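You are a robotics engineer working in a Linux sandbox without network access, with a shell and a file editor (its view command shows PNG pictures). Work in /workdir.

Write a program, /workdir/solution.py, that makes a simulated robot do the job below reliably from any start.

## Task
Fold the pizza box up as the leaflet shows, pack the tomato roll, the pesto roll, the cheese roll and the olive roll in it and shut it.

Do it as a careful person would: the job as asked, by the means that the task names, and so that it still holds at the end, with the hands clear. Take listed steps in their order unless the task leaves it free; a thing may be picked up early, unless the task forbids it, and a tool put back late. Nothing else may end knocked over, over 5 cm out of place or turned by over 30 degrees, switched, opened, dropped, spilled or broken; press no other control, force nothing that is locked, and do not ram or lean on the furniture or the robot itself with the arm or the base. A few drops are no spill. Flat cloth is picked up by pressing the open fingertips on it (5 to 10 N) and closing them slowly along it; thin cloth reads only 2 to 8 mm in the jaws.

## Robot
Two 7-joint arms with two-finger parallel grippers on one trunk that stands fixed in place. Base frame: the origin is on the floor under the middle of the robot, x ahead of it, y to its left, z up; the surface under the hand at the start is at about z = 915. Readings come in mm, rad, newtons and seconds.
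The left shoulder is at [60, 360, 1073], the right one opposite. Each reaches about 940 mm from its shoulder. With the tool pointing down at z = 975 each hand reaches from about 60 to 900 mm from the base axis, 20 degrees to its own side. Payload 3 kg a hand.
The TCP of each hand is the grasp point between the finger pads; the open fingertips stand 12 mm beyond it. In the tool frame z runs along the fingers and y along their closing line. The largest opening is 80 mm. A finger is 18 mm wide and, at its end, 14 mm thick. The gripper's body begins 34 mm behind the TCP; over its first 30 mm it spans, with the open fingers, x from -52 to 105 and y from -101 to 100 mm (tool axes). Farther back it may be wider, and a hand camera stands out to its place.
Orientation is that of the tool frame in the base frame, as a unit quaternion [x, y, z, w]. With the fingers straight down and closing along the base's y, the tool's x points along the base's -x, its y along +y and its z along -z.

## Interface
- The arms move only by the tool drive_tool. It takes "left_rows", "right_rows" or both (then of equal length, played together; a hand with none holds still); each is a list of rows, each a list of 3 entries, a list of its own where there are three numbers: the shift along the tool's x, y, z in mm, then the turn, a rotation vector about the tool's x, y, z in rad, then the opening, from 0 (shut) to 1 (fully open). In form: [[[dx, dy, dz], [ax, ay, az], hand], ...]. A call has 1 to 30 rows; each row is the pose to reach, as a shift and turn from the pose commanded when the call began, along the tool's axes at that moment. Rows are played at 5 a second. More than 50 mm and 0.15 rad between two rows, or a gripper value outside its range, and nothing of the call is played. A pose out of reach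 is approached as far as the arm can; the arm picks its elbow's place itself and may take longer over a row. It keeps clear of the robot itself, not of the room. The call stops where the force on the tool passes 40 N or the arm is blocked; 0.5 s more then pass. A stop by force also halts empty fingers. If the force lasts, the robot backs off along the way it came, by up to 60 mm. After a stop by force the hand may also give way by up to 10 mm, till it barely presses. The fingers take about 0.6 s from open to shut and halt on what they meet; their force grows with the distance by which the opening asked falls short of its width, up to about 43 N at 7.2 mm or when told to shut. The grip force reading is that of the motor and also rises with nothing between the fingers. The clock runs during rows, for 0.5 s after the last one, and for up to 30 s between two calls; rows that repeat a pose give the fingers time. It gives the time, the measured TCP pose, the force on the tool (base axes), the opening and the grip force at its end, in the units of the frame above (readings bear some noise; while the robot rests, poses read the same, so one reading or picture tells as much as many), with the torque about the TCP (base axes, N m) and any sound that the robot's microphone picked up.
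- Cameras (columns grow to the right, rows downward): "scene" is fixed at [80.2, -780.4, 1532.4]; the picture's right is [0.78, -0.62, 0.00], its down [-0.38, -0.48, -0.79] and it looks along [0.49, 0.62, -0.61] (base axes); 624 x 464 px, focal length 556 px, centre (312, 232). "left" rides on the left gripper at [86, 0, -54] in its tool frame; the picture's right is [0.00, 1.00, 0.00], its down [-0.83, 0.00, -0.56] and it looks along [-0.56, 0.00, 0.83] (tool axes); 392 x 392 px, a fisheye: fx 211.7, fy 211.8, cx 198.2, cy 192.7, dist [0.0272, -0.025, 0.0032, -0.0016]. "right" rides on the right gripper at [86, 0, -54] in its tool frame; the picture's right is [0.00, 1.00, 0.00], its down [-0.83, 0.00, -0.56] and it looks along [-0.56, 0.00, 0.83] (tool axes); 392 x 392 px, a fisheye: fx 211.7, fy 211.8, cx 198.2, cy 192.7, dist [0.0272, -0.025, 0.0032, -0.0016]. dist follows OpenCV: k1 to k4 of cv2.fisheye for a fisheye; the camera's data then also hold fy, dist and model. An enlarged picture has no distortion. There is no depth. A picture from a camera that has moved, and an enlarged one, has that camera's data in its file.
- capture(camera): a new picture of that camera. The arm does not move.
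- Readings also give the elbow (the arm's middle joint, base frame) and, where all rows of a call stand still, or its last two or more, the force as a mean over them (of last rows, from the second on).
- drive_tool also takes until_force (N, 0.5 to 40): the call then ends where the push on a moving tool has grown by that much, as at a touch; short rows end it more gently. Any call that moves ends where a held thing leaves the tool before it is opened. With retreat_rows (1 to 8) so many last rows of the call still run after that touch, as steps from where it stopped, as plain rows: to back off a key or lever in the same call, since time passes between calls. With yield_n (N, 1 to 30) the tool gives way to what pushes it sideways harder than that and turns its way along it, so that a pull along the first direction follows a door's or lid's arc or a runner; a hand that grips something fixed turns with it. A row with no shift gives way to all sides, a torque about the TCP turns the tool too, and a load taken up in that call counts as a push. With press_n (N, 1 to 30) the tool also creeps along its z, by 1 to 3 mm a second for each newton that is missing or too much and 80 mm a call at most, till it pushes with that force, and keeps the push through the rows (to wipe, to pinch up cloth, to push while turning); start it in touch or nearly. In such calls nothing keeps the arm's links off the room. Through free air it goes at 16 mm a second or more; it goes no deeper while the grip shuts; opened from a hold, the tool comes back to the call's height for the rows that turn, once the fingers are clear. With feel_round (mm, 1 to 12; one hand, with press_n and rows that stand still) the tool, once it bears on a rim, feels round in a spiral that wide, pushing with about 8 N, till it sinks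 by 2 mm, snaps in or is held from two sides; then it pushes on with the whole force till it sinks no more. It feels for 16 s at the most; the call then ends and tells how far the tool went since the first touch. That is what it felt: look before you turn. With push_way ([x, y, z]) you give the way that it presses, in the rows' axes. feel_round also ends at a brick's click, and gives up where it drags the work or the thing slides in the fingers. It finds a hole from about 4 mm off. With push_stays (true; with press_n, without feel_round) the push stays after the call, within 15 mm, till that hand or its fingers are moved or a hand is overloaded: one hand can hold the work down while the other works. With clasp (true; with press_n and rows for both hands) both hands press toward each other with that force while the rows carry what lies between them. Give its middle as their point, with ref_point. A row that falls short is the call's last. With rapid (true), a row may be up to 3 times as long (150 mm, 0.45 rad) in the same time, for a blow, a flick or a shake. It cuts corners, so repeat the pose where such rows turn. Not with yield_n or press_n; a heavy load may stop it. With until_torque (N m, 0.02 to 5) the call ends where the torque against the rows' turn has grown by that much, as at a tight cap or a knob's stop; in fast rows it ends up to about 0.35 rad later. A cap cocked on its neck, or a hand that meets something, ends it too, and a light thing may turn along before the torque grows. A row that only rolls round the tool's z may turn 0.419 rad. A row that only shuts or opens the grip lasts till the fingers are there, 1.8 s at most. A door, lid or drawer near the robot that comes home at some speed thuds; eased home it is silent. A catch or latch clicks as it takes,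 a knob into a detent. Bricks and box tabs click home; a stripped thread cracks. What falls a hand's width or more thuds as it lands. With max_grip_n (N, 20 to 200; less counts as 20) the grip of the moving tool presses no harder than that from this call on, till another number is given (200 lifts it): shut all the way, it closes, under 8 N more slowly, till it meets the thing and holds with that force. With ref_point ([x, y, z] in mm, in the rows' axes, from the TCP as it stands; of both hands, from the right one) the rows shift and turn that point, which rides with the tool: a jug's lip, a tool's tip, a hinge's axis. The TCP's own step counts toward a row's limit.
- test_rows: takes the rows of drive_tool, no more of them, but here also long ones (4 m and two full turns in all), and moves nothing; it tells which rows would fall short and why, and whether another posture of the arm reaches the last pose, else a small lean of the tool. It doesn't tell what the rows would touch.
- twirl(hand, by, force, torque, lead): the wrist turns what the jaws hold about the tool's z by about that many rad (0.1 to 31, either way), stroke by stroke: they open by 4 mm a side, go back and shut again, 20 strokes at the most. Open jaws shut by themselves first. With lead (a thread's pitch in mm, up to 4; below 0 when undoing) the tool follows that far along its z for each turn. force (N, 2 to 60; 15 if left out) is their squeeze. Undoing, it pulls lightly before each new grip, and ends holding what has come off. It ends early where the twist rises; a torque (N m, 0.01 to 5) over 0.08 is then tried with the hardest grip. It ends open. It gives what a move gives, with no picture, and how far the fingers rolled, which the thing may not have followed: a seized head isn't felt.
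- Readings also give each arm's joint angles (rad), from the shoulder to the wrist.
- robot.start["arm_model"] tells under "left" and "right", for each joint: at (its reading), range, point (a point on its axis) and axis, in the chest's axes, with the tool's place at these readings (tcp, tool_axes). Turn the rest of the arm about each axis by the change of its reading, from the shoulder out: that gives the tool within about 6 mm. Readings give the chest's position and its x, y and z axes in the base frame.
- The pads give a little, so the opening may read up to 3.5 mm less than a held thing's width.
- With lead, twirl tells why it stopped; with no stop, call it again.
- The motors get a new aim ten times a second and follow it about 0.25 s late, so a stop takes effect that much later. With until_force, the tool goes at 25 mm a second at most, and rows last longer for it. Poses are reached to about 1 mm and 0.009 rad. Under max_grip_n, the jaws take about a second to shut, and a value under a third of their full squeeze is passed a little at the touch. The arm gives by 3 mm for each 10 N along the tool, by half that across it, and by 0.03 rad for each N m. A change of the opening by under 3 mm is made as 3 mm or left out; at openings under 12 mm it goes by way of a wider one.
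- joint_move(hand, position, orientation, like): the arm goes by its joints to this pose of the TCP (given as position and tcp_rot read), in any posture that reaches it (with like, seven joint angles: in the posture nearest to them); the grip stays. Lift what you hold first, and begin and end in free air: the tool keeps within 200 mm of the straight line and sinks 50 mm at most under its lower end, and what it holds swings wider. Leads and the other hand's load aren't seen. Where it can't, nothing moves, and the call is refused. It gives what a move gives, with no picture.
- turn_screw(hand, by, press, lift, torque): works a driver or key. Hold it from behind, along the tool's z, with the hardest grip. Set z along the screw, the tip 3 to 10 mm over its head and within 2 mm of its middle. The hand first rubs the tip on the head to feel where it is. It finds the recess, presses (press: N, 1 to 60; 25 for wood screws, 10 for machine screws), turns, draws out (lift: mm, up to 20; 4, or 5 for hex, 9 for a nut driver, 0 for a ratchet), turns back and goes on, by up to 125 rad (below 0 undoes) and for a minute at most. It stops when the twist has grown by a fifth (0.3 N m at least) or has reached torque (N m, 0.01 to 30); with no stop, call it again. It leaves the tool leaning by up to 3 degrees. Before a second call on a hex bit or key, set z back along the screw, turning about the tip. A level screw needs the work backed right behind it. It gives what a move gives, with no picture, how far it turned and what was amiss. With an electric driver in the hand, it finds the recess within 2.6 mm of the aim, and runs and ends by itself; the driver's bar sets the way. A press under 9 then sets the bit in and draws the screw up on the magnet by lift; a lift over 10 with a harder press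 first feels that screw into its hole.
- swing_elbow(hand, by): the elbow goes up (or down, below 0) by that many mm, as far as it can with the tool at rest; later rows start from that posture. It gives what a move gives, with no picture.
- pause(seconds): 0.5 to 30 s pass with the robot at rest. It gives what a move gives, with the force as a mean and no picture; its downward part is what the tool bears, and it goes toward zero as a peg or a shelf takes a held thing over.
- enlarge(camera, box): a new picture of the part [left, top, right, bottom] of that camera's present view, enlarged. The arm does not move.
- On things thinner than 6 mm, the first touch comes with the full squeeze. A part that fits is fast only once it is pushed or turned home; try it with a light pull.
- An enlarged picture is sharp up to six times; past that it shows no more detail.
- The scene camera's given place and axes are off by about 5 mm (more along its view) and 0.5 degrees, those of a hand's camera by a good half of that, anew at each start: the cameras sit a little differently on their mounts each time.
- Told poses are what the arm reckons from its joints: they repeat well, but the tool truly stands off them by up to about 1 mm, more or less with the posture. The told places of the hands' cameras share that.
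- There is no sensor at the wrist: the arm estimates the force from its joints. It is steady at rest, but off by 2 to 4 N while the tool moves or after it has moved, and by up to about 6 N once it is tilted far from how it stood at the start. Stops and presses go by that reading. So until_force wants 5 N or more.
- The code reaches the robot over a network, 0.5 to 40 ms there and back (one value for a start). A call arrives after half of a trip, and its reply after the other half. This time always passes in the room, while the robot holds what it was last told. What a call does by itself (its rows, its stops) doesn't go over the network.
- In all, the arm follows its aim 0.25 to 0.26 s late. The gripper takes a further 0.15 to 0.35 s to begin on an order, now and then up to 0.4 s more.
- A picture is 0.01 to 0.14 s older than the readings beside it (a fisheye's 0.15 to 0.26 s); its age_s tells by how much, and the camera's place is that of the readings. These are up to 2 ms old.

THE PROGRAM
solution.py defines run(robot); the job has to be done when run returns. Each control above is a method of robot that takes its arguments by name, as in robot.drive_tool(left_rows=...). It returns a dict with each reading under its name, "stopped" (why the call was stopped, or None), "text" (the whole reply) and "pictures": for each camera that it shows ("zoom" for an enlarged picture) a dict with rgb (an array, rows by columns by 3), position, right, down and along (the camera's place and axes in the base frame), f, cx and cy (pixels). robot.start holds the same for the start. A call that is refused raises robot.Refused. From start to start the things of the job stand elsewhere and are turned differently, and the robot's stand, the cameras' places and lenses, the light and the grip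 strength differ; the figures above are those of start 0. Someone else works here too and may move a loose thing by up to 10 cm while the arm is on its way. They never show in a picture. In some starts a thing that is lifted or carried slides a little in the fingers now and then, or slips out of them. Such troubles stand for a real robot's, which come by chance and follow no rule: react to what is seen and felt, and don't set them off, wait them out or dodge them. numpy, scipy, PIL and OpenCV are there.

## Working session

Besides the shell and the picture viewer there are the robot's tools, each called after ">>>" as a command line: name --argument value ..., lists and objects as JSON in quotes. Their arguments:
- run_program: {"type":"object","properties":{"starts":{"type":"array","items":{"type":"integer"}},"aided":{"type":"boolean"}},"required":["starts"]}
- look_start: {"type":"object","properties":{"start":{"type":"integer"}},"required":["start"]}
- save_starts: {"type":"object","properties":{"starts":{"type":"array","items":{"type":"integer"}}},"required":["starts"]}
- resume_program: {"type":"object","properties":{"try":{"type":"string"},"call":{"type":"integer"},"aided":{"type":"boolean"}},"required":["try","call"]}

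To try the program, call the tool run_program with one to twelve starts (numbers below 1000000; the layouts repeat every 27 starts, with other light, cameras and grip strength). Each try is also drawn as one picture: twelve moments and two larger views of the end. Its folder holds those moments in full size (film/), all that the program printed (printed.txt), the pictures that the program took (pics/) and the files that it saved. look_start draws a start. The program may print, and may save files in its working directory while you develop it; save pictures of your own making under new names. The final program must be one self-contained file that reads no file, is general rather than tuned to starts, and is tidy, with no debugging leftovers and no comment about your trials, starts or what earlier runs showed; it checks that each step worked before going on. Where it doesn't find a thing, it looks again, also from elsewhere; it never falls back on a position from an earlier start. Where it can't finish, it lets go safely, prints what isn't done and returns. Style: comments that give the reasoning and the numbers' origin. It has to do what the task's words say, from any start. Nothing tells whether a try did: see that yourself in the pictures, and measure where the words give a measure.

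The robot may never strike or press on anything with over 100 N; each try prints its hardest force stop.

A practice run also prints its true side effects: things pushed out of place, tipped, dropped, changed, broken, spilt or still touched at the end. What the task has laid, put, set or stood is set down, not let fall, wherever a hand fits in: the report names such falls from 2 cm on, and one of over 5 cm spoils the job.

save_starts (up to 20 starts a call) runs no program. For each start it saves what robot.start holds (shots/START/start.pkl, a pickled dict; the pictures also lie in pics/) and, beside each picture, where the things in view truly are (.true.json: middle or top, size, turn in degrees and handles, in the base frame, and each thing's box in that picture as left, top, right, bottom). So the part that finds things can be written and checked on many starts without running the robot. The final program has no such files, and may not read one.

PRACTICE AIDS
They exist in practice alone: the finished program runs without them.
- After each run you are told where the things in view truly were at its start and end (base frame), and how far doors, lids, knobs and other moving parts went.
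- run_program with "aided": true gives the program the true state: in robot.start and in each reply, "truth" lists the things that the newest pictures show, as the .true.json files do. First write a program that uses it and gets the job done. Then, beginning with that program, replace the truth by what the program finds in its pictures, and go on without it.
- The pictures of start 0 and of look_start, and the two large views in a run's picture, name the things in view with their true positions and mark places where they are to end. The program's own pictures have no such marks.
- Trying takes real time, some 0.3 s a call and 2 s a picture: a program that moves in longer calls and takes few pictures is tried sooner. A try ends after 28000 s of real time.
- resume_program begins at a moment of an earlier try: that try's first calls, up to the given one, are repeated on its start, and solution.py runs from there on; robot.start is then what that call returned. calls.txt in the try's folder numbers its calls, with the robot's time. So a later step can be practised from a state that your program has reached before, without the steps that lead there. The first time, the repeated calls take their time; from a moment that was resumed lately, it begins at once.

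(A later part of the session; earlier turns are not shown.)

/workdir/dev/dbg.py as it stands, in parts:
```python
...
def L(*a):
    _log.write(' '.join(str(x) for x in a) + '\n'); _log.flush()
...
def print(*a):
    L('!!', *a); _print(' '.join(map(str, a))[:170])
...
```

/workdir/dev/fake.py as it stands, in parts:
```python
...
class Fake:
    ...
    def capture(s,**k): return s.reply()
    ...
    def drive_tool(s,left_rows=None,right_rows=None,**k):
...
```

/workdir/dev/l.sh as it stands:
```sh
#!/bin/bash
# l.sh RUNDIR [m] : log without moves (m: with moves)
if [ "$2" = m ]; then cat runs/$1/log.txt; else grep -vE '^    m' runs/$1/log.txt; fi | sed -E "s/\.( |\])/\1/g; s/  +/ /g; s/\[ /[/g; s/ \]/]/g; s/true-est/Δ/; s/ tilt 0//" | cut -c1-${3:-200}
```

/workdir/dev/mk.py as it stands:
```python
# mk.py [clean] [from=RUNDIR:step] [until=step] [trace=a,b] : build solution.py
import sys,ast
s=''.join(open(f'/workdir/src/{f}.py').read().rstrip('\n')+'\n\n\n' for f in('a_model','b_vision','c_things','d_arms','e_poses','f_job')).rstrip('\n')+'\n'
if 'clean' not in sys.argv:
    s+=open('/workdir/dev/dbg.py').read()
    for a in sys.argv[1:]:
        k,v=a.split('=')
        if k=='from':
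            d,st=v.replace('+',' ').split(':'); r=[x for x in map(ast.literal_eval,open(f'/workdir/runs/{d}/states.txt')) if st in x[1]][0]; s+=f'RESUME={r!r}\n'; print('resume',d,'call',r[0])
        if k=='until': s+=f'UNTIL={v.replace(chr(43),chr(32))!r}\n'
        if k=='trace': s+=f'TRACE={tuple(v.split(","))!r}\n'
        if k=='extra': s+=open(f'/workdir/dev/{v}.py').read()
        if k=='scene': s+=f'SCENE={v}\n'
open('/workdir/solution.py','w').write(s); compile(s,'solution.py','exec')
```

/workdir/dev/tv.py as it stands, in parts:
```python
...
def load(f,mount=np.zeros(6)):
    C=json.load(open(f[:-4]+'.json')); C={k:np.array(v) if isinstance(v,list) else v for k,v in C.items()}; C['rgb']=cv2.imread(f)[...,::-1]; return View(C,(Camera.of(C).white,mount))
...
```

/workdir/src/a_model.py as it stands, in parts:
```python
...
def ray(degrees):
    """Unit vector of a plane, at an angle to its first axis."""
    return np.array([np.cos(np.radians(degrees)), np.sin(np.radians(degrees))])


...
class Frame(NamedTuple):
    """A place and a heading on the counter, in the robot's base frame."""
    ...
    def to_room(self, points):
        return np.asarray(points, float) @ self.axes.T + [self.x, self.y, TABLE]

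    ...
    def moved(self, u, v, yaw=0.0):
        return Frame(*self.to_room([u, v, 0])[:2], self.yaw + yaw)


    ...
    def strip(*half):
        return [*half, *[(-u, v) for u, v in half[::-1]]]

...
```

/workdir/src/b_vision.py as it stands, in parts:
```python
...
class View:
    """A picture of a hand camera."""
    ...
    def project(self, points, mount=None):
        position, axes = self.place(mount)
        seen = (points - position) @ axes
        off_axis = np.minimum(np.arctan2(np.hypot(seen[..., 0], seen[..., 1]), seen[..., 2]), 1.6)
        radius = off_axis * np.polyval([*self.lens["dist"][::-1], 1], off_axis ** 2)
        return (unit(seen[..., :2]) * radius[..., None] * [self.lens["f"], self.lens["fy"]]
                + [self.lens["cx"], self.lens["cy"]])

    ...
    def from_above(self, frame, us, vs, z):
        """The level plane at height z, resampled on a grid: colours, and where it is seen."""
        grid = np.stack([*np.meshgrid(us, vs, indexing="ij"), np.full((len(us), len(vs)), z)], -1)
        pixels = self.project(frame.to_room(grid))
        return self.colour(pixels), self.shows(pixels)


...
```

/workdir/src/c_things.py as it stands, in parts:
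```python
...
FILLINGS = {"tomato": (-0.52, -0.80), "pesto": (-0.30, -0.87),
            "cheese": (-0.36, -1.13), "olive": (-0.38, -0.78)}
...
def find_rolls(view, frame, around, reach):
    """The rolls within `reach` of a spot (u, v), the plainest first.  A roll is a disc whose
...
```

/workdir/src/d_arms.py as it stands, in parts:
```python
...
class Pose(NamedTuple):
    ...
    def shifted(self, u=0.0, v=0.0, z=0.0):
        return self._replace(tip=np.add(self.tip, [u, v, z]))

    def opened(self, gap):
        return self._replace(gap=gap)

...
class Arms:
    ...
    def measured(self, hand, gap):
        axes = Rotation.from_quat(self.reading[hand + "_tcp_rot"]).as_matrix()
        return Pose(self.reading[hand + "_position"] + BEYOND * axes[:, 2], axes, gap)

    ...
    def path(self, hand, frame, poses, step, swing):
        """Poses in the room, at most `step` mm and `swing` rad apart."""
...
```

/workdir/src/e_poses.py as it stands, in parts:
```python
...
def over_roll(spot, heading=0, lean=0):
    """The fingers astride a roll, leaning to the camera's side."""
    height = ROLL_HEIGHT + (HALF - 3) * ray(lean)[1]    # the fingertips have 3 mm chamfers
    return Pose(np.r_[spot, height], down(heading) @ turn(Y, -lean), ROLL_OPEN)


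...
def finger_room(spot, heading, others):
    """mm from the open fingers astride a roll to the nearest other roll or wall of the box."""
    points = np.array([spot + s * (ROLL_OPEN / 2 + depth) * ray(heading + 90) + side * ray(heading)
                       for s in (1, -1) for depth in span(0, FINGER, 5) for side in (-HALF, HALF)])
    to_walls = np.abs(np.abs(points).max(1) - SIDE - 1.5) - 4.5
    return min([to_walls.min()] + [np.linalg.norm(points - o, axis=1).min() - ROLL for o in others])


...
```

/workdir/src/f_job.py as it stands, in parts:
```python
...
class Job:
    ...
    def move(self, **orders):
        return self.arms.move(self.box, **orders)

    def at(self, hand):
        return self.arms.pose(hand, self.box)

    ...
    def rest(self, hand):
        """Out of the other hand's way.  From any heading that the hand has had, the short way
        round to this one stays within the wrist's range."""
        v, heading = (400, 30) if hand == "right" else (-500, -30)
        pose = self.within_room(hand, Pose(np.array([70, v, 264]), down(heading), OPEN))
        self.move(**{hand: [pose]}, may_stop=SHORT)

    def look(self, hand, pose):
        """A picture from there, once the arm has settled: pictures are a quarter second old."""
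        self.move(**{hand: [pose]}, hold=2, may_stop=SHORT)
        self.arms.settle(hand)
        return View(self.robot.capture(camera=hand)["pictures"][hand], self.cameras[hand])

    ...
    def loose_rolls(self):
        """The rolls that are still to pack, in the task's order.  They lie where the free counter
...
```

```bash
cd /workdir; grep -v "^    m" runs/061_start8/log.txt | cut -c1-330
```

```text
== pack the tomato roll call 261 t 529
  loose [[-94.0, -202.0], [-99.0, -285.0], [-11.0, -208.0], [-16.0, -290.0]] true []
site [  -9.2 -205.6] 0
go50 49.8/0.5!1>49.8/0.9>49.8/0.8(3.3) ok 43.2/9.0!1>49.8/0.6>49.8/0.9(3.0) ok ok! ok ok
go49 48.5/0.9>48.2/0.5>48.2/1.0(3.3) ok! ok! ok! ok! ok! ok!
54-51-48 51.2/0.5>46.2/2.7!1>48.8/7.9>45.5/2.5(4.3) ok! ok! 50.8/1.0>41.6/10.1!1>48.2/0.9>47.9/0.7(4.2) 51.2/0.5>41.6/11.0!1>48.8/1.7>40.9/8.6(4.2)
54-51-48 slow 51.2/0.1>46.9/1.9!1>46.9/2.0>46.9/0.9(4.5) ok! 51.5/0.0>45.5/3.2!1>48.8/1.3>41.2/8.9(4.4) 50.8/0.5>41.6/9.6!1>48.2/1.3>48.2/0.9(4.3) ok! 51.2/0.0>41.6/9.5!1>48.5/1.8>48.2/1.3(4.3)
go48 slow 41.2/9.8!1>48.2/0.8>48.2/1.2(3.3) 41.6/10.0!1>48.5/1.4>48.2/1.1(3.2) 41.2/8.9!1>48.2/0.6>48.2/0.7(3.3)
go48 42.9/1.6!1>48.2/0.5>48.2/1.2(3.1) 41.2/9.4!1>48.5/0.7>47.9/0.4(3.1) ok 41.2/10.0!1>48.2/0.9>47.9/0.6(3.2)
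55-52-49 52.1/0.1>47.9/2.4!1>47.5/1.4>47.5/1.7(4.3) ok! ok ok ok! ok ok!
site [ -14.2 -289.6] 0
53 rel 50.2/1.0>41.2/10.4!1>48.5/1.5>40.9/8.0(4.2) 50.2/1.3>41.2/9.7!1>47.9/1.2>47.9/1.1(4.2) ok! ok! 50.8/1.0>41.2/8.9!1>49.5/2.0>41.2/7.9(4.1)
53 rel slow 50.2/0.9>46.9/1.9!1>46.9/1.6>46.9/1.6(4.2) ok! ok! ok! 49.8/1.3>41.2/10.9!1>47.5/1.7>47.5/0.6(4.2) 49.8/0.1>40.9/9.3!1>47.9/1.5>47.5/1.2(4.3) 49.8/1.3>40.6/8.6!1>47.9/1.2>47.9/1.2(4.3)
go47 slow 46.2/1.6!1>45.9/1.3>45.9/1.8(3.3) ok! ok! ok! ok! ok! ok!
53-50-47 50.2/1.4>45.2/2.7!1>48.5/1.8>46.9/0.1(4.4) 50.5/0.8>40.6/9.7!1>46.9/1.5>46.9/0.9(4.2) ok! ok! 50.2/0.7>40.6/10.2!1>47.9/1.4>40.3/9.7(4.2) 50.2/0.0>41.9/13.2!1>47.5/1.1>47.2/0.8(4.5)
site [ -10.2 -208.6] -80
go46 slow 44.9/4.1!1>44.6/2.9>44.6/3.8(3.4) ok ok ok! ok! ok! ok!
53 rel3 slow 50.8/1.0>47.5/2.3>44.6/3.6>44.2/3.3>44.2/2.9(5.1) 50.5/1.0>47.2/1.5!1>38.9/12.5!1>45.2/1.3>44.9/2.0(5.5) ok! 49.8/0.0>47.2/0.9>40.3/1.4!1>43.9/4.2>44.9/0.5(5.5) 50.2/0.0>47.2/0.7>38.9/10.5!1>45.5/0.9>44.9/0.4(5.5)
  end t 973.2 
```

```bash
cd /workdir; cat > dev/x3.py <<'EOF'
import time
def _pack(s):
    R = s.robot; hand = 'left'; seen = []
    def rd(r):
        seen.append((r[hand+'_gripper_width'], r[hand+'_grip_force']))
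        return f"{r[hand+'_gripper_width']}/{r[hand+'_grip_force']}" + ('!' + r['stopped'][15:16] if r.get('stopped') else '')
    row = lambda g, dz=0: [[0, 0, dz], [0, 0, 0], g / 80]
    D = lambda rows, **k: rd(R.drive_tool(**{hand + '_rows': rows}, **k)); P = lambda: rd(R.pause(seconds=.5))
    W = lambda: R.last[hand + '_gripper_width']; G = lambda: R.last[hand + '_grip_force']
    wig = lambda gaps: [row(g, -.6 * (1 - i % 2)) for i, g in enumerate(gaps)]
    spots = s.loose_rolls(); s.rest('right')
    L('test_rows keys', list(R.test_rows(left_rows=[row(50)]))[:8])
    for gaps in [45, 46.9, 46.9, 46.9], [45, 45, 46.9, 46.9], [45, 48, 48, 48], [45, 52, 52, 52]:
        o = []
        for i in range(3):
            D([row(58)]); t = R.t; o.append(D(wig(gaps)) + f'({R.t - t:.1f})>' + P())
        L('air', gaps, *o)
    D([row(80)])
    sites = [(sp, h) for h in (0, -80) for sp in (spots[2], spots[3])]
    def goto():
        sp, h = sites.pop(0)
        if W() < 79: D([row(66)] * 3); s.arms.aim[hand] = s.arms.aim[hand].opened(66); s.move(left=[s.at(hand).shifted(z=90)])
        view = s.look(hand, over_roll(sp, h, 0).shifted(z=90))
        sp = min((r.spot for r in find_rolls(view, s.box, sp, 90)), key=lambda f: np.linalg.norm(f - sp))
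        grip = over_roll(sp, h, 0)
        s.move(**{hand: [grip.shifted(z=30)]}); s.move(**{hand: [grip]}, step=5); L('site', sp, h)
    def trials(methods):
        for first, gaps in methods:
            o = []; nbad = 0
            for i in range(8):
                D([row(first)]); t0 = R.t; seen.clear()
                t = [D(wig(gaps)), P(), P()]
                bad = any(w < min(gaps) - 2.5 or f > 5.5 for w, f in seen); nbad += bad
                o.append('>'.join(t) + f'({R.t - t0:.1f})' if bad or i == 0 else t[-1] + '!' * sum('!' in x for x in t))
                if nbad >= 2: break
            L(first, gaps, *o)
    goto()
    trials([(58, [46, 47.9, 47.9, 47.9]), (58, [45, 46.9, 46.9, 46.9]), (54, [45, 46.9, 46.9, 46.9]), (66, [45, 46.9, 46.9, 46.9])])
    goto()
    trials([(58, [47, 48.9, 48.9, 48.9]), (58, [44, 45.9, 45.9, 45.9]), (56, [45, 46.9, 46.9, 46.9])])
    goto()
    for first, g in (58, 49), (58, 48), (58, 48), (51, 48), (51, 48):
        D([row(58)]); D([row(first)]); t0 = R.t; o = [D([row(g, -.6)]) + f'@{R.t - t0:.2f}']
        for k in range(12):
            time.sleep(.06); r = R.enlarge(camera='left', box=[190, 190, 200, 200]) if 0 else R.capture(camera='left'); o.append(rd(r) + f"@{r['t'] - t0:.2f}")
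        L('trace', first, g, *o); D([row(58, .6)])
    D([row(66)])
    raise _Until
Job.pack_roll = _pack
EOF
python3 dev/mk.py from=059_start8:pack+the+tomato extra=x3
```

```text
resume 059_start8 call 260
```

>>> resume_program --try "059_start8" --call 260

```text
start 8: the program ran to its end; ended at 868 s after 256 calls; force stops 0; side effects: pizza roll broken; pizza roll is still touched; picture: runs/062_start8/film.png
truly, at the start (base frame, mm): pizza box middle [728.0, -338.0, 916.0], turned -165.0 degrees; tomato roll middle [745.0, -30.0, 929.0], turned -95.0 degrees; pizza box inside top [729.0, -340.0, 918.0], turned -165.0 degrees; pesto roll middle [752.0, 54.0, 929.0], turned -25.0 degrees; cheese roll middle [661.0, -23.0, 929.0], turned 45.0 degrees; olive roll middle [668.0, 61.0, 929.0], turned 115.0 degrees; pizza box right side middle [621.0, -367.0, 916.0], turned to 0.0 degrees (shut 90.0, open 0.0); pizza box right front ear middle [591.0, -253.0, 916.0], turned to -0.0 degrees (shut 90.0, open 0.0); small baking tin middle [706.0, 16.0, 920.0], turned -95.0 degrees; pizza box right back ear middle [652.0, -478.0, 916.0], turned to 0.0 degrees (shut 90.0, open 0.0); pizza box front wall middle [698.0, -226.0, 916.0], turned to -0.0 degrees (shut 90.0, open 0.0); pizza box wall top middle [691.0, -200.0, 916.0], turned to -0.0 degrees (shut 90.0, open 0.0); pizza box inner wall middle [684.0, -174.0, 916.0], turned to 0.0 degrees (shut 90.0, open 0.0); pizza box back wall middle [758.0, -450.0, 916.0], turned to -0.0 degrees (shut 90.0, open 0.0); toaster browning dial middle [877.0, 10.0, 953.0], turned to 100.0 degrees (shut 0.0, open 250.0); pizza box right lid wing middle [691.0, -586.0, 916.0], turned to 0.0 degrees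 (shut 90.0, open 0.0)
truly, at the end (base frame, mm): pizza box middle [647.0, -221.0, 916.0], turned 180.0 degrees; tomato roll middle [745.0, -30.0, 929.0], turned -95.0 degrees; pizza box inside top [647.0, -223.0, 918.0], turned 180.0 degrees; pesto roll middle [752.0, 54.0, 929.0], turned -25.0 degrees; cheese roll middle [663.0, -22.0, 929.0], turned 44.0 degrees; olive roll middle [669.0, 60.0, 929.0], turned 116.0 degrees; small baking tin middle [707.0, 15.0, 920.0], turned -95.0 degrees; pizza box front wall middle [648.0, -129.0, 941.0], turned to 89.4 degrees (shut 90.0, open 0.0); pizza box wall top middle [648.0, -132.0, 965.0], turned to 87.2 degrees (shut 90.0, open 0.0); pizza box inner wall middle [648.0, -136.0, 941.0], turned to 91.9 degrees (shut 90.0, open 0.0); pizza box lid flap middle [645.0, -496.0, 1060.0], turned to 56.3 degrees (shut 90.0, open 0.0); pizza box left side middle [734.0, -222.0, 941.0], turned to 89.1 degrees (shut 90.0, open 0.0); toaster browning dial middle [877.0, 10.0, 953.0], turned to 100.0 degrees (shut 0.0, open 250.0); pizza box right side middle [560.0, -220.0, 941.0], turned to 89.0 degrees (shut 90.0, open 0.0); cracker box flap middle [758.0, -760.0, 1125.0], turned to -0.0 degrees (shut 0.0, open 190.0); pizza box right lid wing middle [564.0, -416.0, 1009.0], turned to 90.7 degrees (shut 90.0, open 0.0)
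truly, parts that move: pizza box right side turns from 90 (shut) to 0 (open) degrees: 0 at the start, 0 to 89 on the way, 89 at the end; pizza box right front ear turns from 90 (shut) to 0 (open) degrees: -0 at the start, -0 to 89.6 on the way, 89.6 at the end; pizza box right back ear turns from 90 (shut) to 0 (open) degrees: 0 at the start, 0 to 87.1 on the way, 87.1 at the end; pizza box front wall turns from 90 (shut) to 0 (open) degrees: -0 at the start, -0 to 89.4 on the way, 89.4 at the end; pizza box wall top turns from 90 (shut) to 0 (open) degrees: -0 at the start, -0 to 87.2 on the way, 87.2 at the end; pizza box inner wall turns from 90 (shut) to 0 (open) degrees: 0 at the start, 0 to 91.9 on the way, 91.9 at the end; pizza box back wall turns from 90 (shut) to 0 (open) degrees: -0 at the start, -0 to 34.4 on the way, 34.4 at the end; toaster browning dial turns from 0 (shut) to 250 (open) degrees: 100 at the start, 100 to 100 on the way, 100 at the end
CRASH KeyError('left_gripper_width') ['_attempt:1686', 'attempt:1575', '_pack:1753', 'rd:1713']
```

```bash
cd /workdir; grep -v "^    m" runs/062_start8/log.txt | cut -c1-330
```

```text
== pack the tomato roll call 261 t 529
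  loose [[-93.0, -202.0], [-98.0, -285.0], [-11.0, -207.0], [-16.0, -290.0]] true []
test_rows keys ['stopped', 'text', 'every row is in reach', 'pictures']
air [45, 46.9, 46.9, 46.9] 47.9/0.1(2.0)>47.9/0.0 47.9/0.0(2.1)>47.9/0.0 47.9/0.1(2.0)>47.9/0.1
air [45, 45, 46.9, 46.9] 47.9/0.0(2.2)>47.9/0.0 47.9/0.1(2.0)>47.9/0.0 47.9/0.0(2.2)>47.9/0.0
air [45, 48, 48, 48] 47.9/0.1(1.8)>47.9/0.1 47.9/0.1(1.7)>47.9/0.1 48.2/0.1(1.5)>48.2/0.0
air [45, 52, 52, 52] 52.1/0.0(2.1)>52.1/0.1 52.1/0.1(1.7)>52.1/0.0 52.1/0.0(1.7)>52.1/0.0
site [  -8.2 -205.6] 0
58 [46, 47.9, 47.9, 47.9] 48.2/1.8>47.9/1.0>47.9/1.9(4.9) 47.9/0.3 48.2/1.1 48.5/1.8>50.2/6.9>47.9/0.9(3.7) 47.5/2.2 47.2/1.3 48.5/2.6>42.2/13.3>48.8/2.0(4.0)
58 [45, 46.9, 46.9, 46.9] 56.8/0.1>46.2/1.8>45.9/2.0(4.6) 46.5/2.7>47.9/2.9>40.3/9.1(4.8) 47.2/2.3 47.2/1.9 47.5/2.6 46.9/1.7 46.9/1.5 47.2/1.8
54 [45, 46.9, 46.9, 46.9] 43.6/20.8>47.2/1.8>46.9/1.2(4.4) 45.9/3.0 47.2/1.7 40.9/11.7>47.5/2.2>47.2/1.2(4.6)
66 [45, 46.9, 46.9, 46.9] 46.9/1.2>46.9/0.5>46.9/1.1(4.5) 47.2/2.0 47.2/1.5 47.2/1.5 47.5/2.4 47.9/1.8>40.9/11.4>46.9/2.3(5.2) 46.2/1.2 47.2/1.9
site [ -14.2 -288.6] 0
58 [47, 48.9, 48.9, 48.9] 43.9/13.8>49.2/1.9>48.8/1.0(4.7) 49.2/1.3 47.9/5.0 49.2/1.7 47.9/1.8 49.2/2.1 46.9/22.4>49.2/0.0>49.2/1.6(5.3)
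58 [44, 45.9, 45.9, 45.9] 46.2/1.1>46.2/1.5>46.5/2.2(4.3) 46.2/1.2 45.5/6.2>45.9/0.7>46.2/2.2(4.5) 45.9/1.5 44.9/4.3 45.5/6.6>46.2/0.1>46.2/1.4(4.2)
56 [45, 46.9, 46.9, 46.9] 47.5/0.1>43.6/18.4>46.9/0.1(4.2) 46.9/1.0 47.9/0.1 46.9/2.0 47.2/1.6 47.2/0.1 47.2/2.0 46.9/0.1
site [ -11.2 -207.6] -80
!! CRASH KeyError('left_gripper_width') ['_attempt:1686', 'attempt:1575', '_pack:1753', 'rd:1713']
Traceback (most recent call last):
  File "solution.py", line 1703, in run
    try: _run(spy)
         ~~~~^^^^^
  File "solution.py", line 1595, in run
    job.attempt(*step)
    ~~~~~~~~~~~^^^^^^^
  File "solution.py", line 1686, in _attempt
    _att(job, title, action, check)
    ~~~~^^^^^^^^^^^^^^^^^^^^^^^^^^^
  File "solution.py", line 1575, in attempt
    action()
    ~~~~~~^^
  File "solution.py", line 1753, in _pack
    time.sleep(.06); r = R.enlarge(camera='left', box=[190, 190, 200, 200]) if 0 else R.capture(camera='left'); o.append(rd(r) + f"@{r['t'] - t0:.2f}")
                                                                                                                         ~~^^^
  File "solution.py", line 1713, in rd
    seen.append((r[hand+'_gripper_width'], r[hand+'_grip_force']))
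                 ~^^^^^^^^^^^^^^^^^^^^^^^
KeyError: 'left_gripper_width'

  end t 868.3 
```

```bash
cd /workdir
cat > dev/x3.py <<'EOF'
def _pack(s):
    R = s.robot; hand = 'left'; seen = []
    def rd(r):
        return f"{r[hand+'_gripper_width']}/{r[hand+'_grip_force']}" + ('!' if r.get('stopped') else '')
    row = lambda g, dz=0, dx=0: [[dx, 0, dz], [0, 0, 0], g / 80]
    D = lambda rows, **k: rd(R.drive_tool(**{hand + '_rows': rows}, **k)); P = lambda: rd(R.pause(seconds=.5))
    W = lambda: R.last[hand + '_gripper_width']; G = lambda: R.last[hand + '_grip_force']
    spots = s.loose_rolls(); s.rest('right'); cur = {}
    def goto(i, h, gap=66, z=0):
        view = s.look(hand, over_roll(spots[i], h, 0).shifted(z=90))
        sp = spots[i] = min((r.spot for r in find_rolls(view, s.box, spots[i], 90)), key=lambda f: np.linalg.norm(f - spots[i]))
        cur['n'] = [*FILLINGS][i] + ' roll'; grip = over_roll(sp, h, 0).opened(gap)
        s.move(**{hand: [grip.shifted(z=30)]}, hold=3); s.move(**{hand: [grip.shifted(z=z)]}, step=5); L('site', i, sp, h); return grip
    def Zr():
        R.capture(camera=hand); t = R.T.get(cur['n']); return t and (round(t['centre'][2] - 929, 1), t.get('tilt'))
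    def hold_test(name, g, o):
        o.append('up ' + D([row(g, -15), row(g, -30)])); o.append(Zr())
        o.append(D([row(g, 0, x) for x in (-30, -60, -60, -30, 0, 0) * 5])); o.append(Zr())
        o.append('F %.1f' % R.pause(seconds=.5)['left_ft_force'][2])
        D([row(g, z) for z in (10, 20, 25, 30)]); L(name, *o); D([row(60)])
    def leave(grip):
        s.arms.aim[hand] = s.arms.measured(hand, 66); s.move(left=[s.at(hand).shifted(z=90)])
    grip = goto(2, 0)
    for first, g in (53, 50), (52, 49), (52, 48), (58, 48), (58, 48), (58, 48), (58, 47), (58, 47), (58, 49):
        D([row(first)]); o = [D([row(g)]), P(), P(), P()]; hold_test((first, g), g, o)
    leave(grip)
    for i, h, gap in (3, 0, 47), (3, -80, 45):
        grip = goto(i, h, gap, 15); o = []
        for k in range(8):
            r = R.drive_tool(left_rows=[row(gap, 1), row(gap, 2)]); o.append(f"{r['left_position'][2] - 927:.0f}:{r['left_ft_force'][2]:.0f}:{r['left_grip_force']}")
            if r['left_ft_force'][2] > 9: break
        hold_test(('wedge', gap), gap, o); leave(grip)
    grip = goto(1, 0)
    try:
        r = R.twirl(hand=hand, by=-0.3, force=3, lead=-1); L('twirl', rd(r), r['text'][:60], [l for l in r['text'].split('\n') if 'roll' in l or 'off' in l], P(), P(), Zr())
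    except R.Refused as e: L('refused', e)
    D([row(66)])
    raise _Until
Job.pack_roll = _pack
EOF
python3 dev/mk.py from=059_start8:pack+the+tomato extra=x3
```

```text
resume 059_start8 call 260
```

>>> resume_program --try "059_start8" --call 260 --aided true

```text
start 8: the program ran to its end; ended at 757 s after 168 calls; force stops 0; side effects: pizza roll broken; picture: runs/063_start8/film.png
truly, at the start (base frame, mm): pizza box middle [728.0, -338.0, 916.0], turned -165.0 degrees; tomato roll middle [745.0, -30.0, 929.0], turned -95.0 degrees; pizza box inside top [729.0, -340.0, 918.0], turned -165.0 degrees; pesto roll middle [752.0, 54.0, 929.0], turned -25.0 degrees; cheese roll middle [661.0, -23.0, 929.0], turned 45.0 degrees; olive roll middle [668.0, 61.0, 929.0], turned 115.0 degrees; pizza box right side middle [621.0, -367.0, 916.0], turned to 0.0 degrees (shut 90.0, open 0.0); pizza box right front ear middle [591.0, -253.0, 916.0], turned to -0.0 degrees (shut 90.0, open 0.0); small baking tin middle [706.0, 16.0, 920.0], turned -95.0 degrees; pizza box right back ear middle [652.0, -478.0, 916.0], turned to 0.0 degrees (shut 90.0, open 0.0); pizza box front wall middle [698.0, -226.0, 916.0], turned to -0.0 degrees (shut 90.0, open 0.0); pizza box wall top middle [691.0, -200.0, 916.0], turned to -0.0 degrees (shut 90.0, open 0.0); pizza box inner wall middle [684.0, -174.0, 916.0], turned to 0.0 degrees (shut 90.0, open 0.0); pizza box back wall middle [758.0, -450.0, 916.0], turned to -0.0 degrees (shut 90.0, open 0.0); toaster browning dial middle [877.0, 10.0, 953.0], turned to 100.0 degrees (shut 0.0, open 250.0); pizza box right lid wing middle [691.0, -586.0, 916.0], turned to 0.0 degrees (shut 90.0, open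 0.0)
truly, at the end (base frame, mm): pizza box middle [647.0, -221.0, 916.0], turned 180.0 degrees; tomato roll middle [749.0, -41.0, 929.0], turned -96.0 degrees; pizza box inside top [647.0, -223.0, 918.0], turned 180.0 degrees; pesto roll middle [732.0, 38.0, 929.0], turned -12.0 degrees; cheese roll middle [663.0, -24.0, 929.0], turned 44.0 degrees; olive roll middle [669.0, 52.0, 928.0], turned 115.0 degrees; small baking tin middle [707.0, 15.0, 920.0], turned -95.0 degrees; toaster browning dial middle [877.0, 10.0, 953.0], turned to 100.0 degrees (shut 0.0, open 250.0); pizza box front wall middle [648.0, -129.0, 941.0], turned to 89.4 degrees (shut 90.0, open 0.0); pizza box wall top middle [648.0, -132.0, 965.0], turned to 87.2 degrees (shut 90.0, open 0.0); pizza box inner wall middle [648.0, -136.0, 941.0], turned to 91.9 degrees (shut 90.0, open 0.0); pizza box lid flap middle [645.0, -496.0, 1060.0], turned to 56.3 degrees (shut 90.0, open 0.0); cracker box flap middle [758.0, -760.0, 1125.0], turned to -0.0 degrees (shut 0.0, open 190.0); pizza box left side middle [734.0, -222.0, 941.0], turned to 89.1 degrees (shut 90.0, open 0.0); toaster lever middle [986.0, 40.0, 1041.0], slid to -0.0 (shut 0.0, open 76.0); pizza box right lid wing middle [564.0, -416.0, 1009.0], turned to 90.7 degrees (shut 90.0, open 0.0)
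truly, parts that move: pizza box right side turns from 90 (shut) to 0 (open) degrees: 0 at the start, 0 to 89 on the way, 89 at the end; pizza box right front ear turns from 90 (shut) to 0 (open) degrees: -0 at the start, -0 to 89.6 on the way, 89.6 at the end; pizza box right back ear turns from 90 (shut) to 0 (open) degrees: 0 at the start, 0 to 87.1 on the way, 87.1 at the end; pizza box front wall turns from 90 (shut) to 0 (open) degrees: -0 at the start, -0 to 89.4 on the way, 89.4 at the end; pizza box wall top turns from 90 (shut) to 0 (open) degrees: -0 at the start, -0 to 87.2 on the way, 87.2 at the end; pizza box inner wall turns from 90 (shut) to 0 (open) degrees: 0 at the start, 0 to 91.9 on the way, 91.9 at the end; pizza box back wall turns from 90 (shut) to 0 (open) degrees: -0 at the start, -0 to 34.4 on the way, 34.4 at the end; toaster browning dial turns from 0 (shut) to 250 (open) degrees: 100 at the start, 100 to 100 on the way, 100 at the end
```

```bash
cd /workdir; grep -v "^    m" runs/063_start8/log.txt | cut -c1-330
```

```text
== pack the tomato roll call 261 t 529
  loose [[-94.0, -202.0], [-99.0, -285.0], [-11.0, -208.0], [-16.0, -290.0]] true [[-94.0, -199.0, 14.0], [-100.0, -283.0, 14.0], [-10.0, -205.0, 14.0], [-16.0, -289.0, 14.0]]
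site 2 [  -8.2 -205.6] 0
(53, 50) 50.2/1.3 50.2/1.3 50.2/1.5 50.2/1.1 up 50.2/1.6 (29.0, 0) 49.8/0.8 (29.0, 0) F -1.1
(52, 49) 41.6/8.3! 49.8/1.1 43.6/11.4 49.8/0.5 up 48.2/1.0 (29.0, 0) 48.2/1.6 (29.0, 0) F -0.8
(52, 48) 47.2/1.9! 46.9/1.0 46.9/1.6 46.9/1.6 up 46.9/1.3 (30.0, 0) 46.9/1.2 (30.0, 0) F -0.1
(58, 48) 46.5/2.6! 46.2/1.6 46.2/1.4 46.2/1.7 up 46.2/1.5 (30.0, 0) 46.5/1.8 (30.0, 0) F -0.8
(58, 48) 46.5/1.4! 46.5/1.7 46.5/2.0 46.5/1.7 up 46.5/2.7 (30.0, 0) 46.5/2.2 (30.0, 0) F -0.3
(58, 48) 47.2/1.8! 46.9/1.5 46.9/1.8 46.9/1.7 up 46.9/1.3 (30.0, 0) 46.9/1.7 (30.0, 0) F -0.9
(58, 47) 45.2/3.2! 48.8/2.4 47.2/0.2 44.6/21.8 up 47.2/0.0 (0.0, 0) 47.2/0.1 (0.0, 0) F -0.7
(58, 47) 46.2/2.0! 46.2/1.5 46.2/0.9 46.2/1.6 up 46.2/1.5 (40.0, 30) 46.2/1.3 (39.0, 30) F -0.6
(58, 49) 49.2/0.1 49.5/0.2 49.5/0.7 49.5/0.4 up 49.5/0.7 (30.0, 0) 49.5/0.4 (29.0, 0) F -1.4
site 3 [ -14.2 -289.6] 0
('wedge', 47) 26:0:0.1 24:0:0.1 23:1:0.1 21:3:0.6 20:5:0.1 19:7:0.0 18:8:0.1 18:10:0.0 up 47.5/0.1 (-1.0, 0) 47.5/0.0 (-1.0, 0) F -0.2
site 3 [ -16.2 -285.6] -80
('wedge', 45) 25:0:0.0 23:1:0.3 22:1:0.1 20:4:0.2 19:6:0.4 19:8:0.1 18:8:1.0 17:12:0.7 up 44.6/0.0 (-1.0, 0) 44.6/0.1 (-1.0, 0) F -0.6
site 1 [ -79.2 -265.6] 0
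twirl 53.1/0.0 t: 754.2
left_position: [730.4, 37.2, 945.2]
left_tcp_rot: [ ['fingers rolled: -0.297'] 53.1/0.1 53.1/0.0 (0.0, 0)
  end t 757.3 front=89 inner=92 flap=56 Nfe=90 top=87
```

```bash
cd /workdir; cat dev/show.py; ls runs/059_start1/pics | grep -E "^(29[0-9])" | head; grep -h -o '"name": "[a-z]* roll"[^}]*"size": \[[^]]*\]' -r shots/*/pics/000_left.true.json shots/*/pics/000_scene.true.json | sed 's/.*"size"//' | sort | uniq -c | head
```

```text
# show.py run:n ... : draw the saved fits
exec(open('dev/tv.py').read())
ims=[]
for a in sys.argv[1:]:
    run,n=a.split(':'); v,fr,an,d=pk(glob.glob(f'runs/{run}')[0][5:],int(n))
    im=draw(v,Fit(fr,an,v.mount,0,0)); cv2.putText(im,a,(5,20),0,.6,(0,255,255),1); ims.append(im)
while len(ims)%2: ims.append(0*ims[0])
cv2.imwrite('pics/s.png',np.vstack([np.hstack(ims[i:i+2]) for i in range(0,len(ims),2)]))
292_left.json
292_left.png
    112 : [52.0, 52.0, 20.0]
```

```bash
cd /workdir; sed -n 1,40p dev/tv.py | cut -c1-220; python3 -c "
from PIL import Image
Image.open('runs/059_start1/pics/292_left.png').resize((784,784),Image.LANCZOS).save('pics/s.png')"
```

```text
import sys,glob,json,time,pickle
exec(open('src/a_model.py').read()+open('src/b_vision.py').read()+open('src/c_things.py').read())
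np.set_printoptions(precision=2,suppress=True,linewidth=200)
def load(f,mount=np.zeros(6)):
    C=json.load(open(f[:-4]+'.json')); C={k:np.array(v) if isinstance(v,list) else v for k,v in C.items()}; C['rgb']=cv2.imread(f)[...,::-1]; return View(C,(Camera.of(C).white,mount))
def draw(v,fit,k=2):
    im=cv2.resize(v.rgb[...,::-1].astype('u1'),None,fx=k,fy=k,interpolation=cv2.INTER_CUBIC); v=View(v.lens,(v.white,fit.mount)); c=Contour(v,fit.frame,fit.angles,3); P,_,N=rim_points(fit.angles)
    for p in v.project(fit.frame.to_room(P)): cv2.circle(im,tuple(((p+.5)*k-.5).round().astype(int).tolist()),0,(255,200,0),-1)
    for p,ok in zip(c.edge,c.clear): cv2.circle(im,tuple(((p+.5)*k-.5).round().astype(int).tolist()),1,(0,255,0) if ok else (0,0,255),-1)
    return im[:260*k]
def truth(n):
    return [t for c in('scene','left','right') for t in json.load(open(f'shots/{n}/pics/000_{c}.true.json'))['things'] if t['name']=='pizza box'][0]
def pk(run,n):
    d=pickle.load(open(f'runs/{run}/v{n}.pkl','rb')); return View(d['lens'],(d['white'],d['mount'])),Frame(*d['frame']),d['angles'],d
```

View /workdir/pics/s.png

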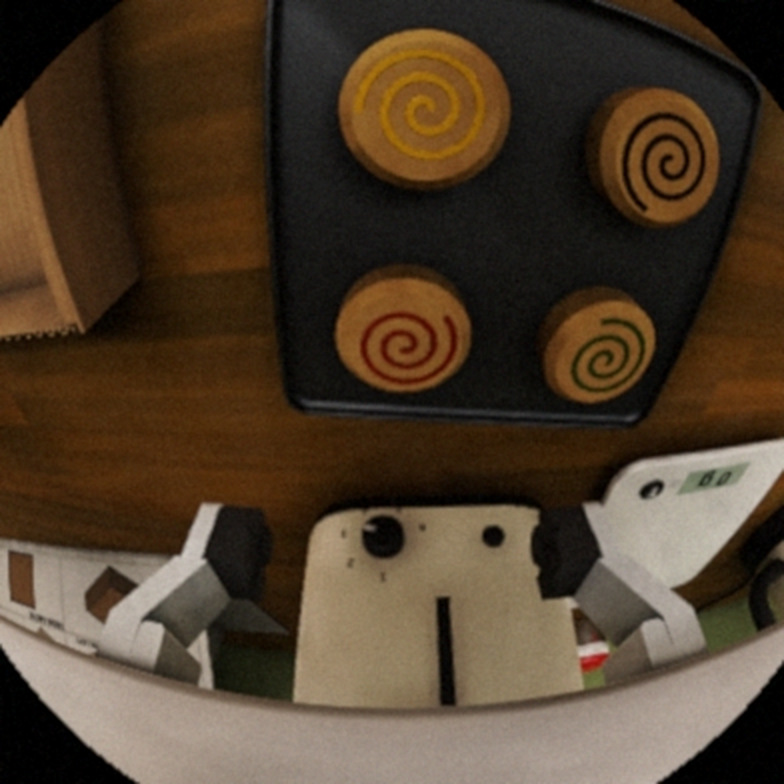

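```bash
cd /workdir; ls runs/059_start1/pics | grep png | tr '\n' ' '; echo; grep -n capture runs/059_start1/calls.txt | awk '{printf "%s ",$1}' | sed 's/[0-9]*://g'; echo; tail -3 runs/059_start1/calls.txt
```

```text
000_left.png 000_right.png 000_scene.png 003_right.png 006_right.png 008_right.png 011_right.png 013_right.png 022_right.png 030_right.png 039_right.png 048_right.png 050_right.png 053_left.png 055_left.png 059_right.png 064_right.png 078_right.png 081_right.png 091_right.png 098_right.png 106_right.png 112_right.png 116_right.png 123_right.png 128_left.png 136_left.png 143_left.png 164_left.png 189_left.png 202_right.png 210_right.png 213_right.png 222_right.png 237_right.png 240_right.png 254_right.png 268_right.png 276_right.png 279_right.png 284_right.png 288_left.png 292_left.png 307_right.png 310_left.png 314_left.png 329_right.png 332_left.png 336_left.png 348_right.png 351_left.png 355_left.png 367_right.png 370_left.png 374_left.png 385_right.png 388_left.png 392_left.png 404_right.png 413_scene.png 
3 5 7 9 11 18 24 31 38 40 42 44 47 51 61 64 71 77 83 88 92 98 102 109 115 134 156 168 175 178 186 199 202 215 228 235 238 243 246 250 264 267 271 285 288 292 303 306 310 321 324 328 339 342 346 357 366 
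364 653.4 s drive_tool
365 654.1 s drive_tool
366 654.1 s capture
```

```bash
cd /workdir; python3 - <<'EOF'
exec(open('dev/tv.py').read())
v=load('runs/059_start1/pics/336_left.png'); fr=Frame(648.7,-84.1,178.4)
R=find_rolls(v,fr,(-27,-214),90)
im=cv2.resize(v.rgb[...,::-1].astype('u1'),None,fx=2,fy=2,interpolation=cv2.INTER_CUBIC)
for r in R:
    print(r)
    for a in range(0,360,10):
        p=v.project(fr.to_room(np.r_[r.spot+26*ray(a),21])); cv2.circle(im,tuple((p*2).astype(int).tolist()),1,(0,255,0),-1)
cv2.imwrite('pics/s.png',im[:520])
EOF
```

```text
Roll(spot=array([ -24., -214.]), hue=array([-0.34, -1.16]))
Roll(spot=array([ -32., -301.]), hue=array([-0.37, -0.74]))
```

View /workdir/pics/s.png

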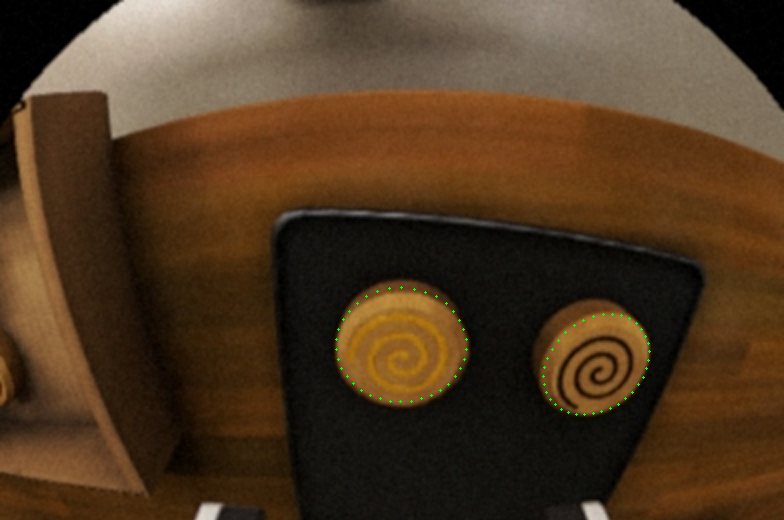

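```bash
cd /workdir; python3 - <<'EOF'
exec(open('dev/tv.py').read()); exec(open('src/d_arms.py').read()); exec(open('src/e_poses.py').read())
import ast,base64
st=pickle.loads(base64.b64decode([x for x in map(ast.literal_eval,open('runs/059_start1/states.txt')) if 'cheese' in x[1]][0][2]))
v=load('runs/059_start1/pics/336_left.png'); v=View(v.lens,st['cameras']['left']); fr=Frame(*st['box'])
R=find_rolls(v,fr,np.array([-27.,-214]),90); print(R)
for h in (-7.5,0,7.5): print(finger_room(R[0].spot,h,[r.spot for r in R[1:]]))
EOF
bash dev/l.sh 059_start1 m 170 | sed -n '/== pack the cheese/,$p' | grep -E "look|pick_roll|loose" | head -8
```

```text
[Roll(spot=array([ -25., -213.]), hue=array([-0.37, -1.19])), Roll(spot=array([ -32., -296.]), hue=array([-0.39, -0.78])), Roll(spot=array([ -43., -139.]), hue=array([-0.49, -1.17]))]
3.533640849622273
1.5136329843952083
1.7283103992326865
 m287 look:863 t560 L [-66.5 -261.9 214.4] e [-0.3 -0.1 0.4] F [1.2 0.2 1] w 79.6 g 0.1 
 loose [[-27.0, -214.0], [-32.0, -297.0]] true [[-33.0, 33.0, 13.0], [31.0, 36.0, 13.0], [-27.0, -215.0, 14.0], [-33.0, -298.0, 14.0]]
 m290 pick_roll:1391 t563 L [-27.3 -214.5 182.7] e [-0 -0.7 0.7] F [-0.6 -0.9 0.3] w 65.5 g 0.0 
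 m291 look:863 t564 L [-27.5 -213.6 102.4] e [-0.2 0.2 0.4] F [0.6 0.2 -0.6] w 65.5 g 0.1 
 m302 look:863 t577 R [-26.1 19.6 213.5] e [-0.1 -0.4 -0.5] F [-1.7 1.1 0.3] w 79.8 g 0.0 
 m305 look:863 t583 L [-66.8 -261.9 214.3] e [-0.4 0.3 0.3] F [-0.5 -0.4 0] w 79.6 g 0.0 
 loose [[-27.0, -214.0], [-32.0, -297.0]] true [[-33.0, 33.0, 13.0], [31.0, 35.0, 13.0], [-27.0, -215.0, 14.0], [-33.0, -299.0, 14.0]]
 m308 pick_roll:1391 t586 L [-27.6 -215 182.1] e [-0.2 -0.7 0.1] F [-0.6 -1 -0.4] w 65.5 g 0.1 
```

```bash
cd /workdir; cat > dev/rolls.py <<'EOF'
exec(open('dev/tv.py').read()); exec(open('src/d_arms.py').read()); exec(open('src/e_poses.py').read())
import ast,base64,os
def dataset(pat):
    for run in sorted(glob.glob('runs/'+pat)):
        S=[x for x in map(ast.literal_eval,open(run+'/states.txt'))]
        P=[x for x in S if 'pack the tomato' in x[1]]
        if not P: continue
        st=pickle.loads(base64.b64decode(P[0][2])); fr=Frame(*st['box'])
        calls=[int(l.split()[0]) for l in open(run+'/calls.txt') if l.strip().endswith('capture')]
        pics=sorted(f for f in glob.glob(run+'/pics/*.png') if not os.path.basename(f).startswith('000'))
        assert len(calls)==len(pics),(run,len(calls),len(pics))
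        end=[x[0] for x in S if 'shut' in x[1]]+[9999]
        for n,f in zip(calls,pics):
            h=f[:-4].split('_')[-1]
            if h!='scene' and P[0][0]<=n<=end[0]: yield run[5:],n,View(load(f).lens,st['cameras'][h]),fr
EOF
python3 - <<'EOF'
exec(open('dev/rolls.py').read())
D=list(dataset('05[49]_start*')); print(len(D))
r,n,v,fr=[d for d in D if d[0]=='059_start1' and d[1]==250][0]
g=np.arange(-30,30.1,.25); ims=[]
for (r,n,v,fr) in [d for d in D if d[0]=='059_start1' and d[1] in(246,250)]:
    row=[]
    for sp in [(-111,-210),(-117,-294),(-27,-215),(-33,-298)]:
        rgb,_=v.from_above(fr.moved(*sp),g,g,24.); row.append(np.clip(rgb*1.4,0,255)[...,::-1].astype('u1'))
    ims.append(np.hstack(row))
cv2.imwrite('pics/s.png',np.vstack(ims))
EOF
```

```text
92
```

View /workdir/pics/s.png

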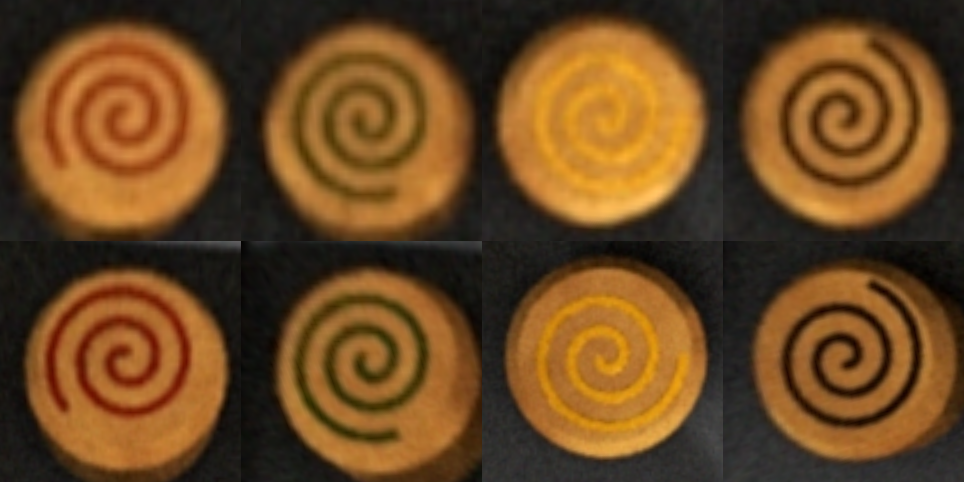

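```bash
cd /workdir; python3 - <<'EOF'
exec(open('dev/rolls.py').read())
D=list(dataset('05[49]_start*'))
x,y=np.mgrid[-22:23,-22:23]; rad=np.hypot(x,y); th=np.arctan2(y,x)
def resp(g,pitch,hand,R=20):
    w=(rad<R)*1.; k=np.exp(1j*(2*np.pi*rad/pitch+hand*th))*w/w.sum()
    f=lambda im,k: cv2.filter2D(np.float32(im),-1,np.float32(k))
    a=np.hypot(f(g,k.real),f(g,k.imag)); hp=g-cv2.GaussianBlur(g,(0,0),4); sd=np.sqrt(np.maximum(f(hp*hp,w/w.sum()),0))
    return a,a/(sd+.01)
grid=np.arange(-30,31.)
r,n,v,fr=[d for d in D if d[0]=='059_start1' and d[1]==250][0]
for hand in 1,-1:
  for pitch in 6.5,7,7.5,8,8.5:
    o=[]
    for sp in [(-111,-210),(-117,-294),(-27,-215),(-33,-298)]:
        rgb,_=v.from_above(fr.moved(*sp),grid,grid,24.); a,c=resp(np.log(rgb[...,1]+8),pitch,hand); a=a[22:-22,22:-22]; i,j=np.unravel_index(a.argmax(),a.shape); o.append(f'{a.max():.3f}/{c[22+i,22+j]:.2f}@{i-8},{j-8}')
    print(hand,pitch,*o)
EOF
```

```text
1 6.5 0.117/0.30@2,-1 0.079/0.31@3,3 0.064/0.30@-8,7 0.143/0.27@-3,3
1 7 0.130/0.32@1,-2 0.087/0.34@3,3 0.066/0.31@-8,7 0.161/0.31@-3,3
1 7.5 0.135/0.34@1,-2 0.092/0.29@5,-5 0.072/0.34@-8,7 0.165/0.32@-3,3
1 8 0.133/0.33@1,-2 0.094/0.30@2,-6 0.082/0.40@-8,6 0.158/0.30@-3,3
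1 8.5 0.126/0.32@1,-2 0.098/0.32@-4,-5 0.090/0.45@-8,5 0.146/0.28@-3,3
-1 6.5 0.194/0.49@-1,1 0.123/0.46@0,2 0.065/0.31@-7,8 0.240/0.47@-1,0
-1 7 0.225/0.57@-1,1 0.149/0.56@0,2 0.066/0.31@-7,8 0.283/0.55@-1,0
-1 7.5 0.237/0.60@-1,1 0.160/0.60@0,2 0.069/0.34@-8,6 0.299/0.58@-1,0
-1 8 0.238/0.61@0,1 0.159/0.60@0,2 0.078/0.38@-8,6 0.295/0.57@-1,0
-1 8.5 0.228/0.59@0,1 0.149/0.56@0,2 0.087/0.42@-8,7 0.278/0.54@-1,0
```

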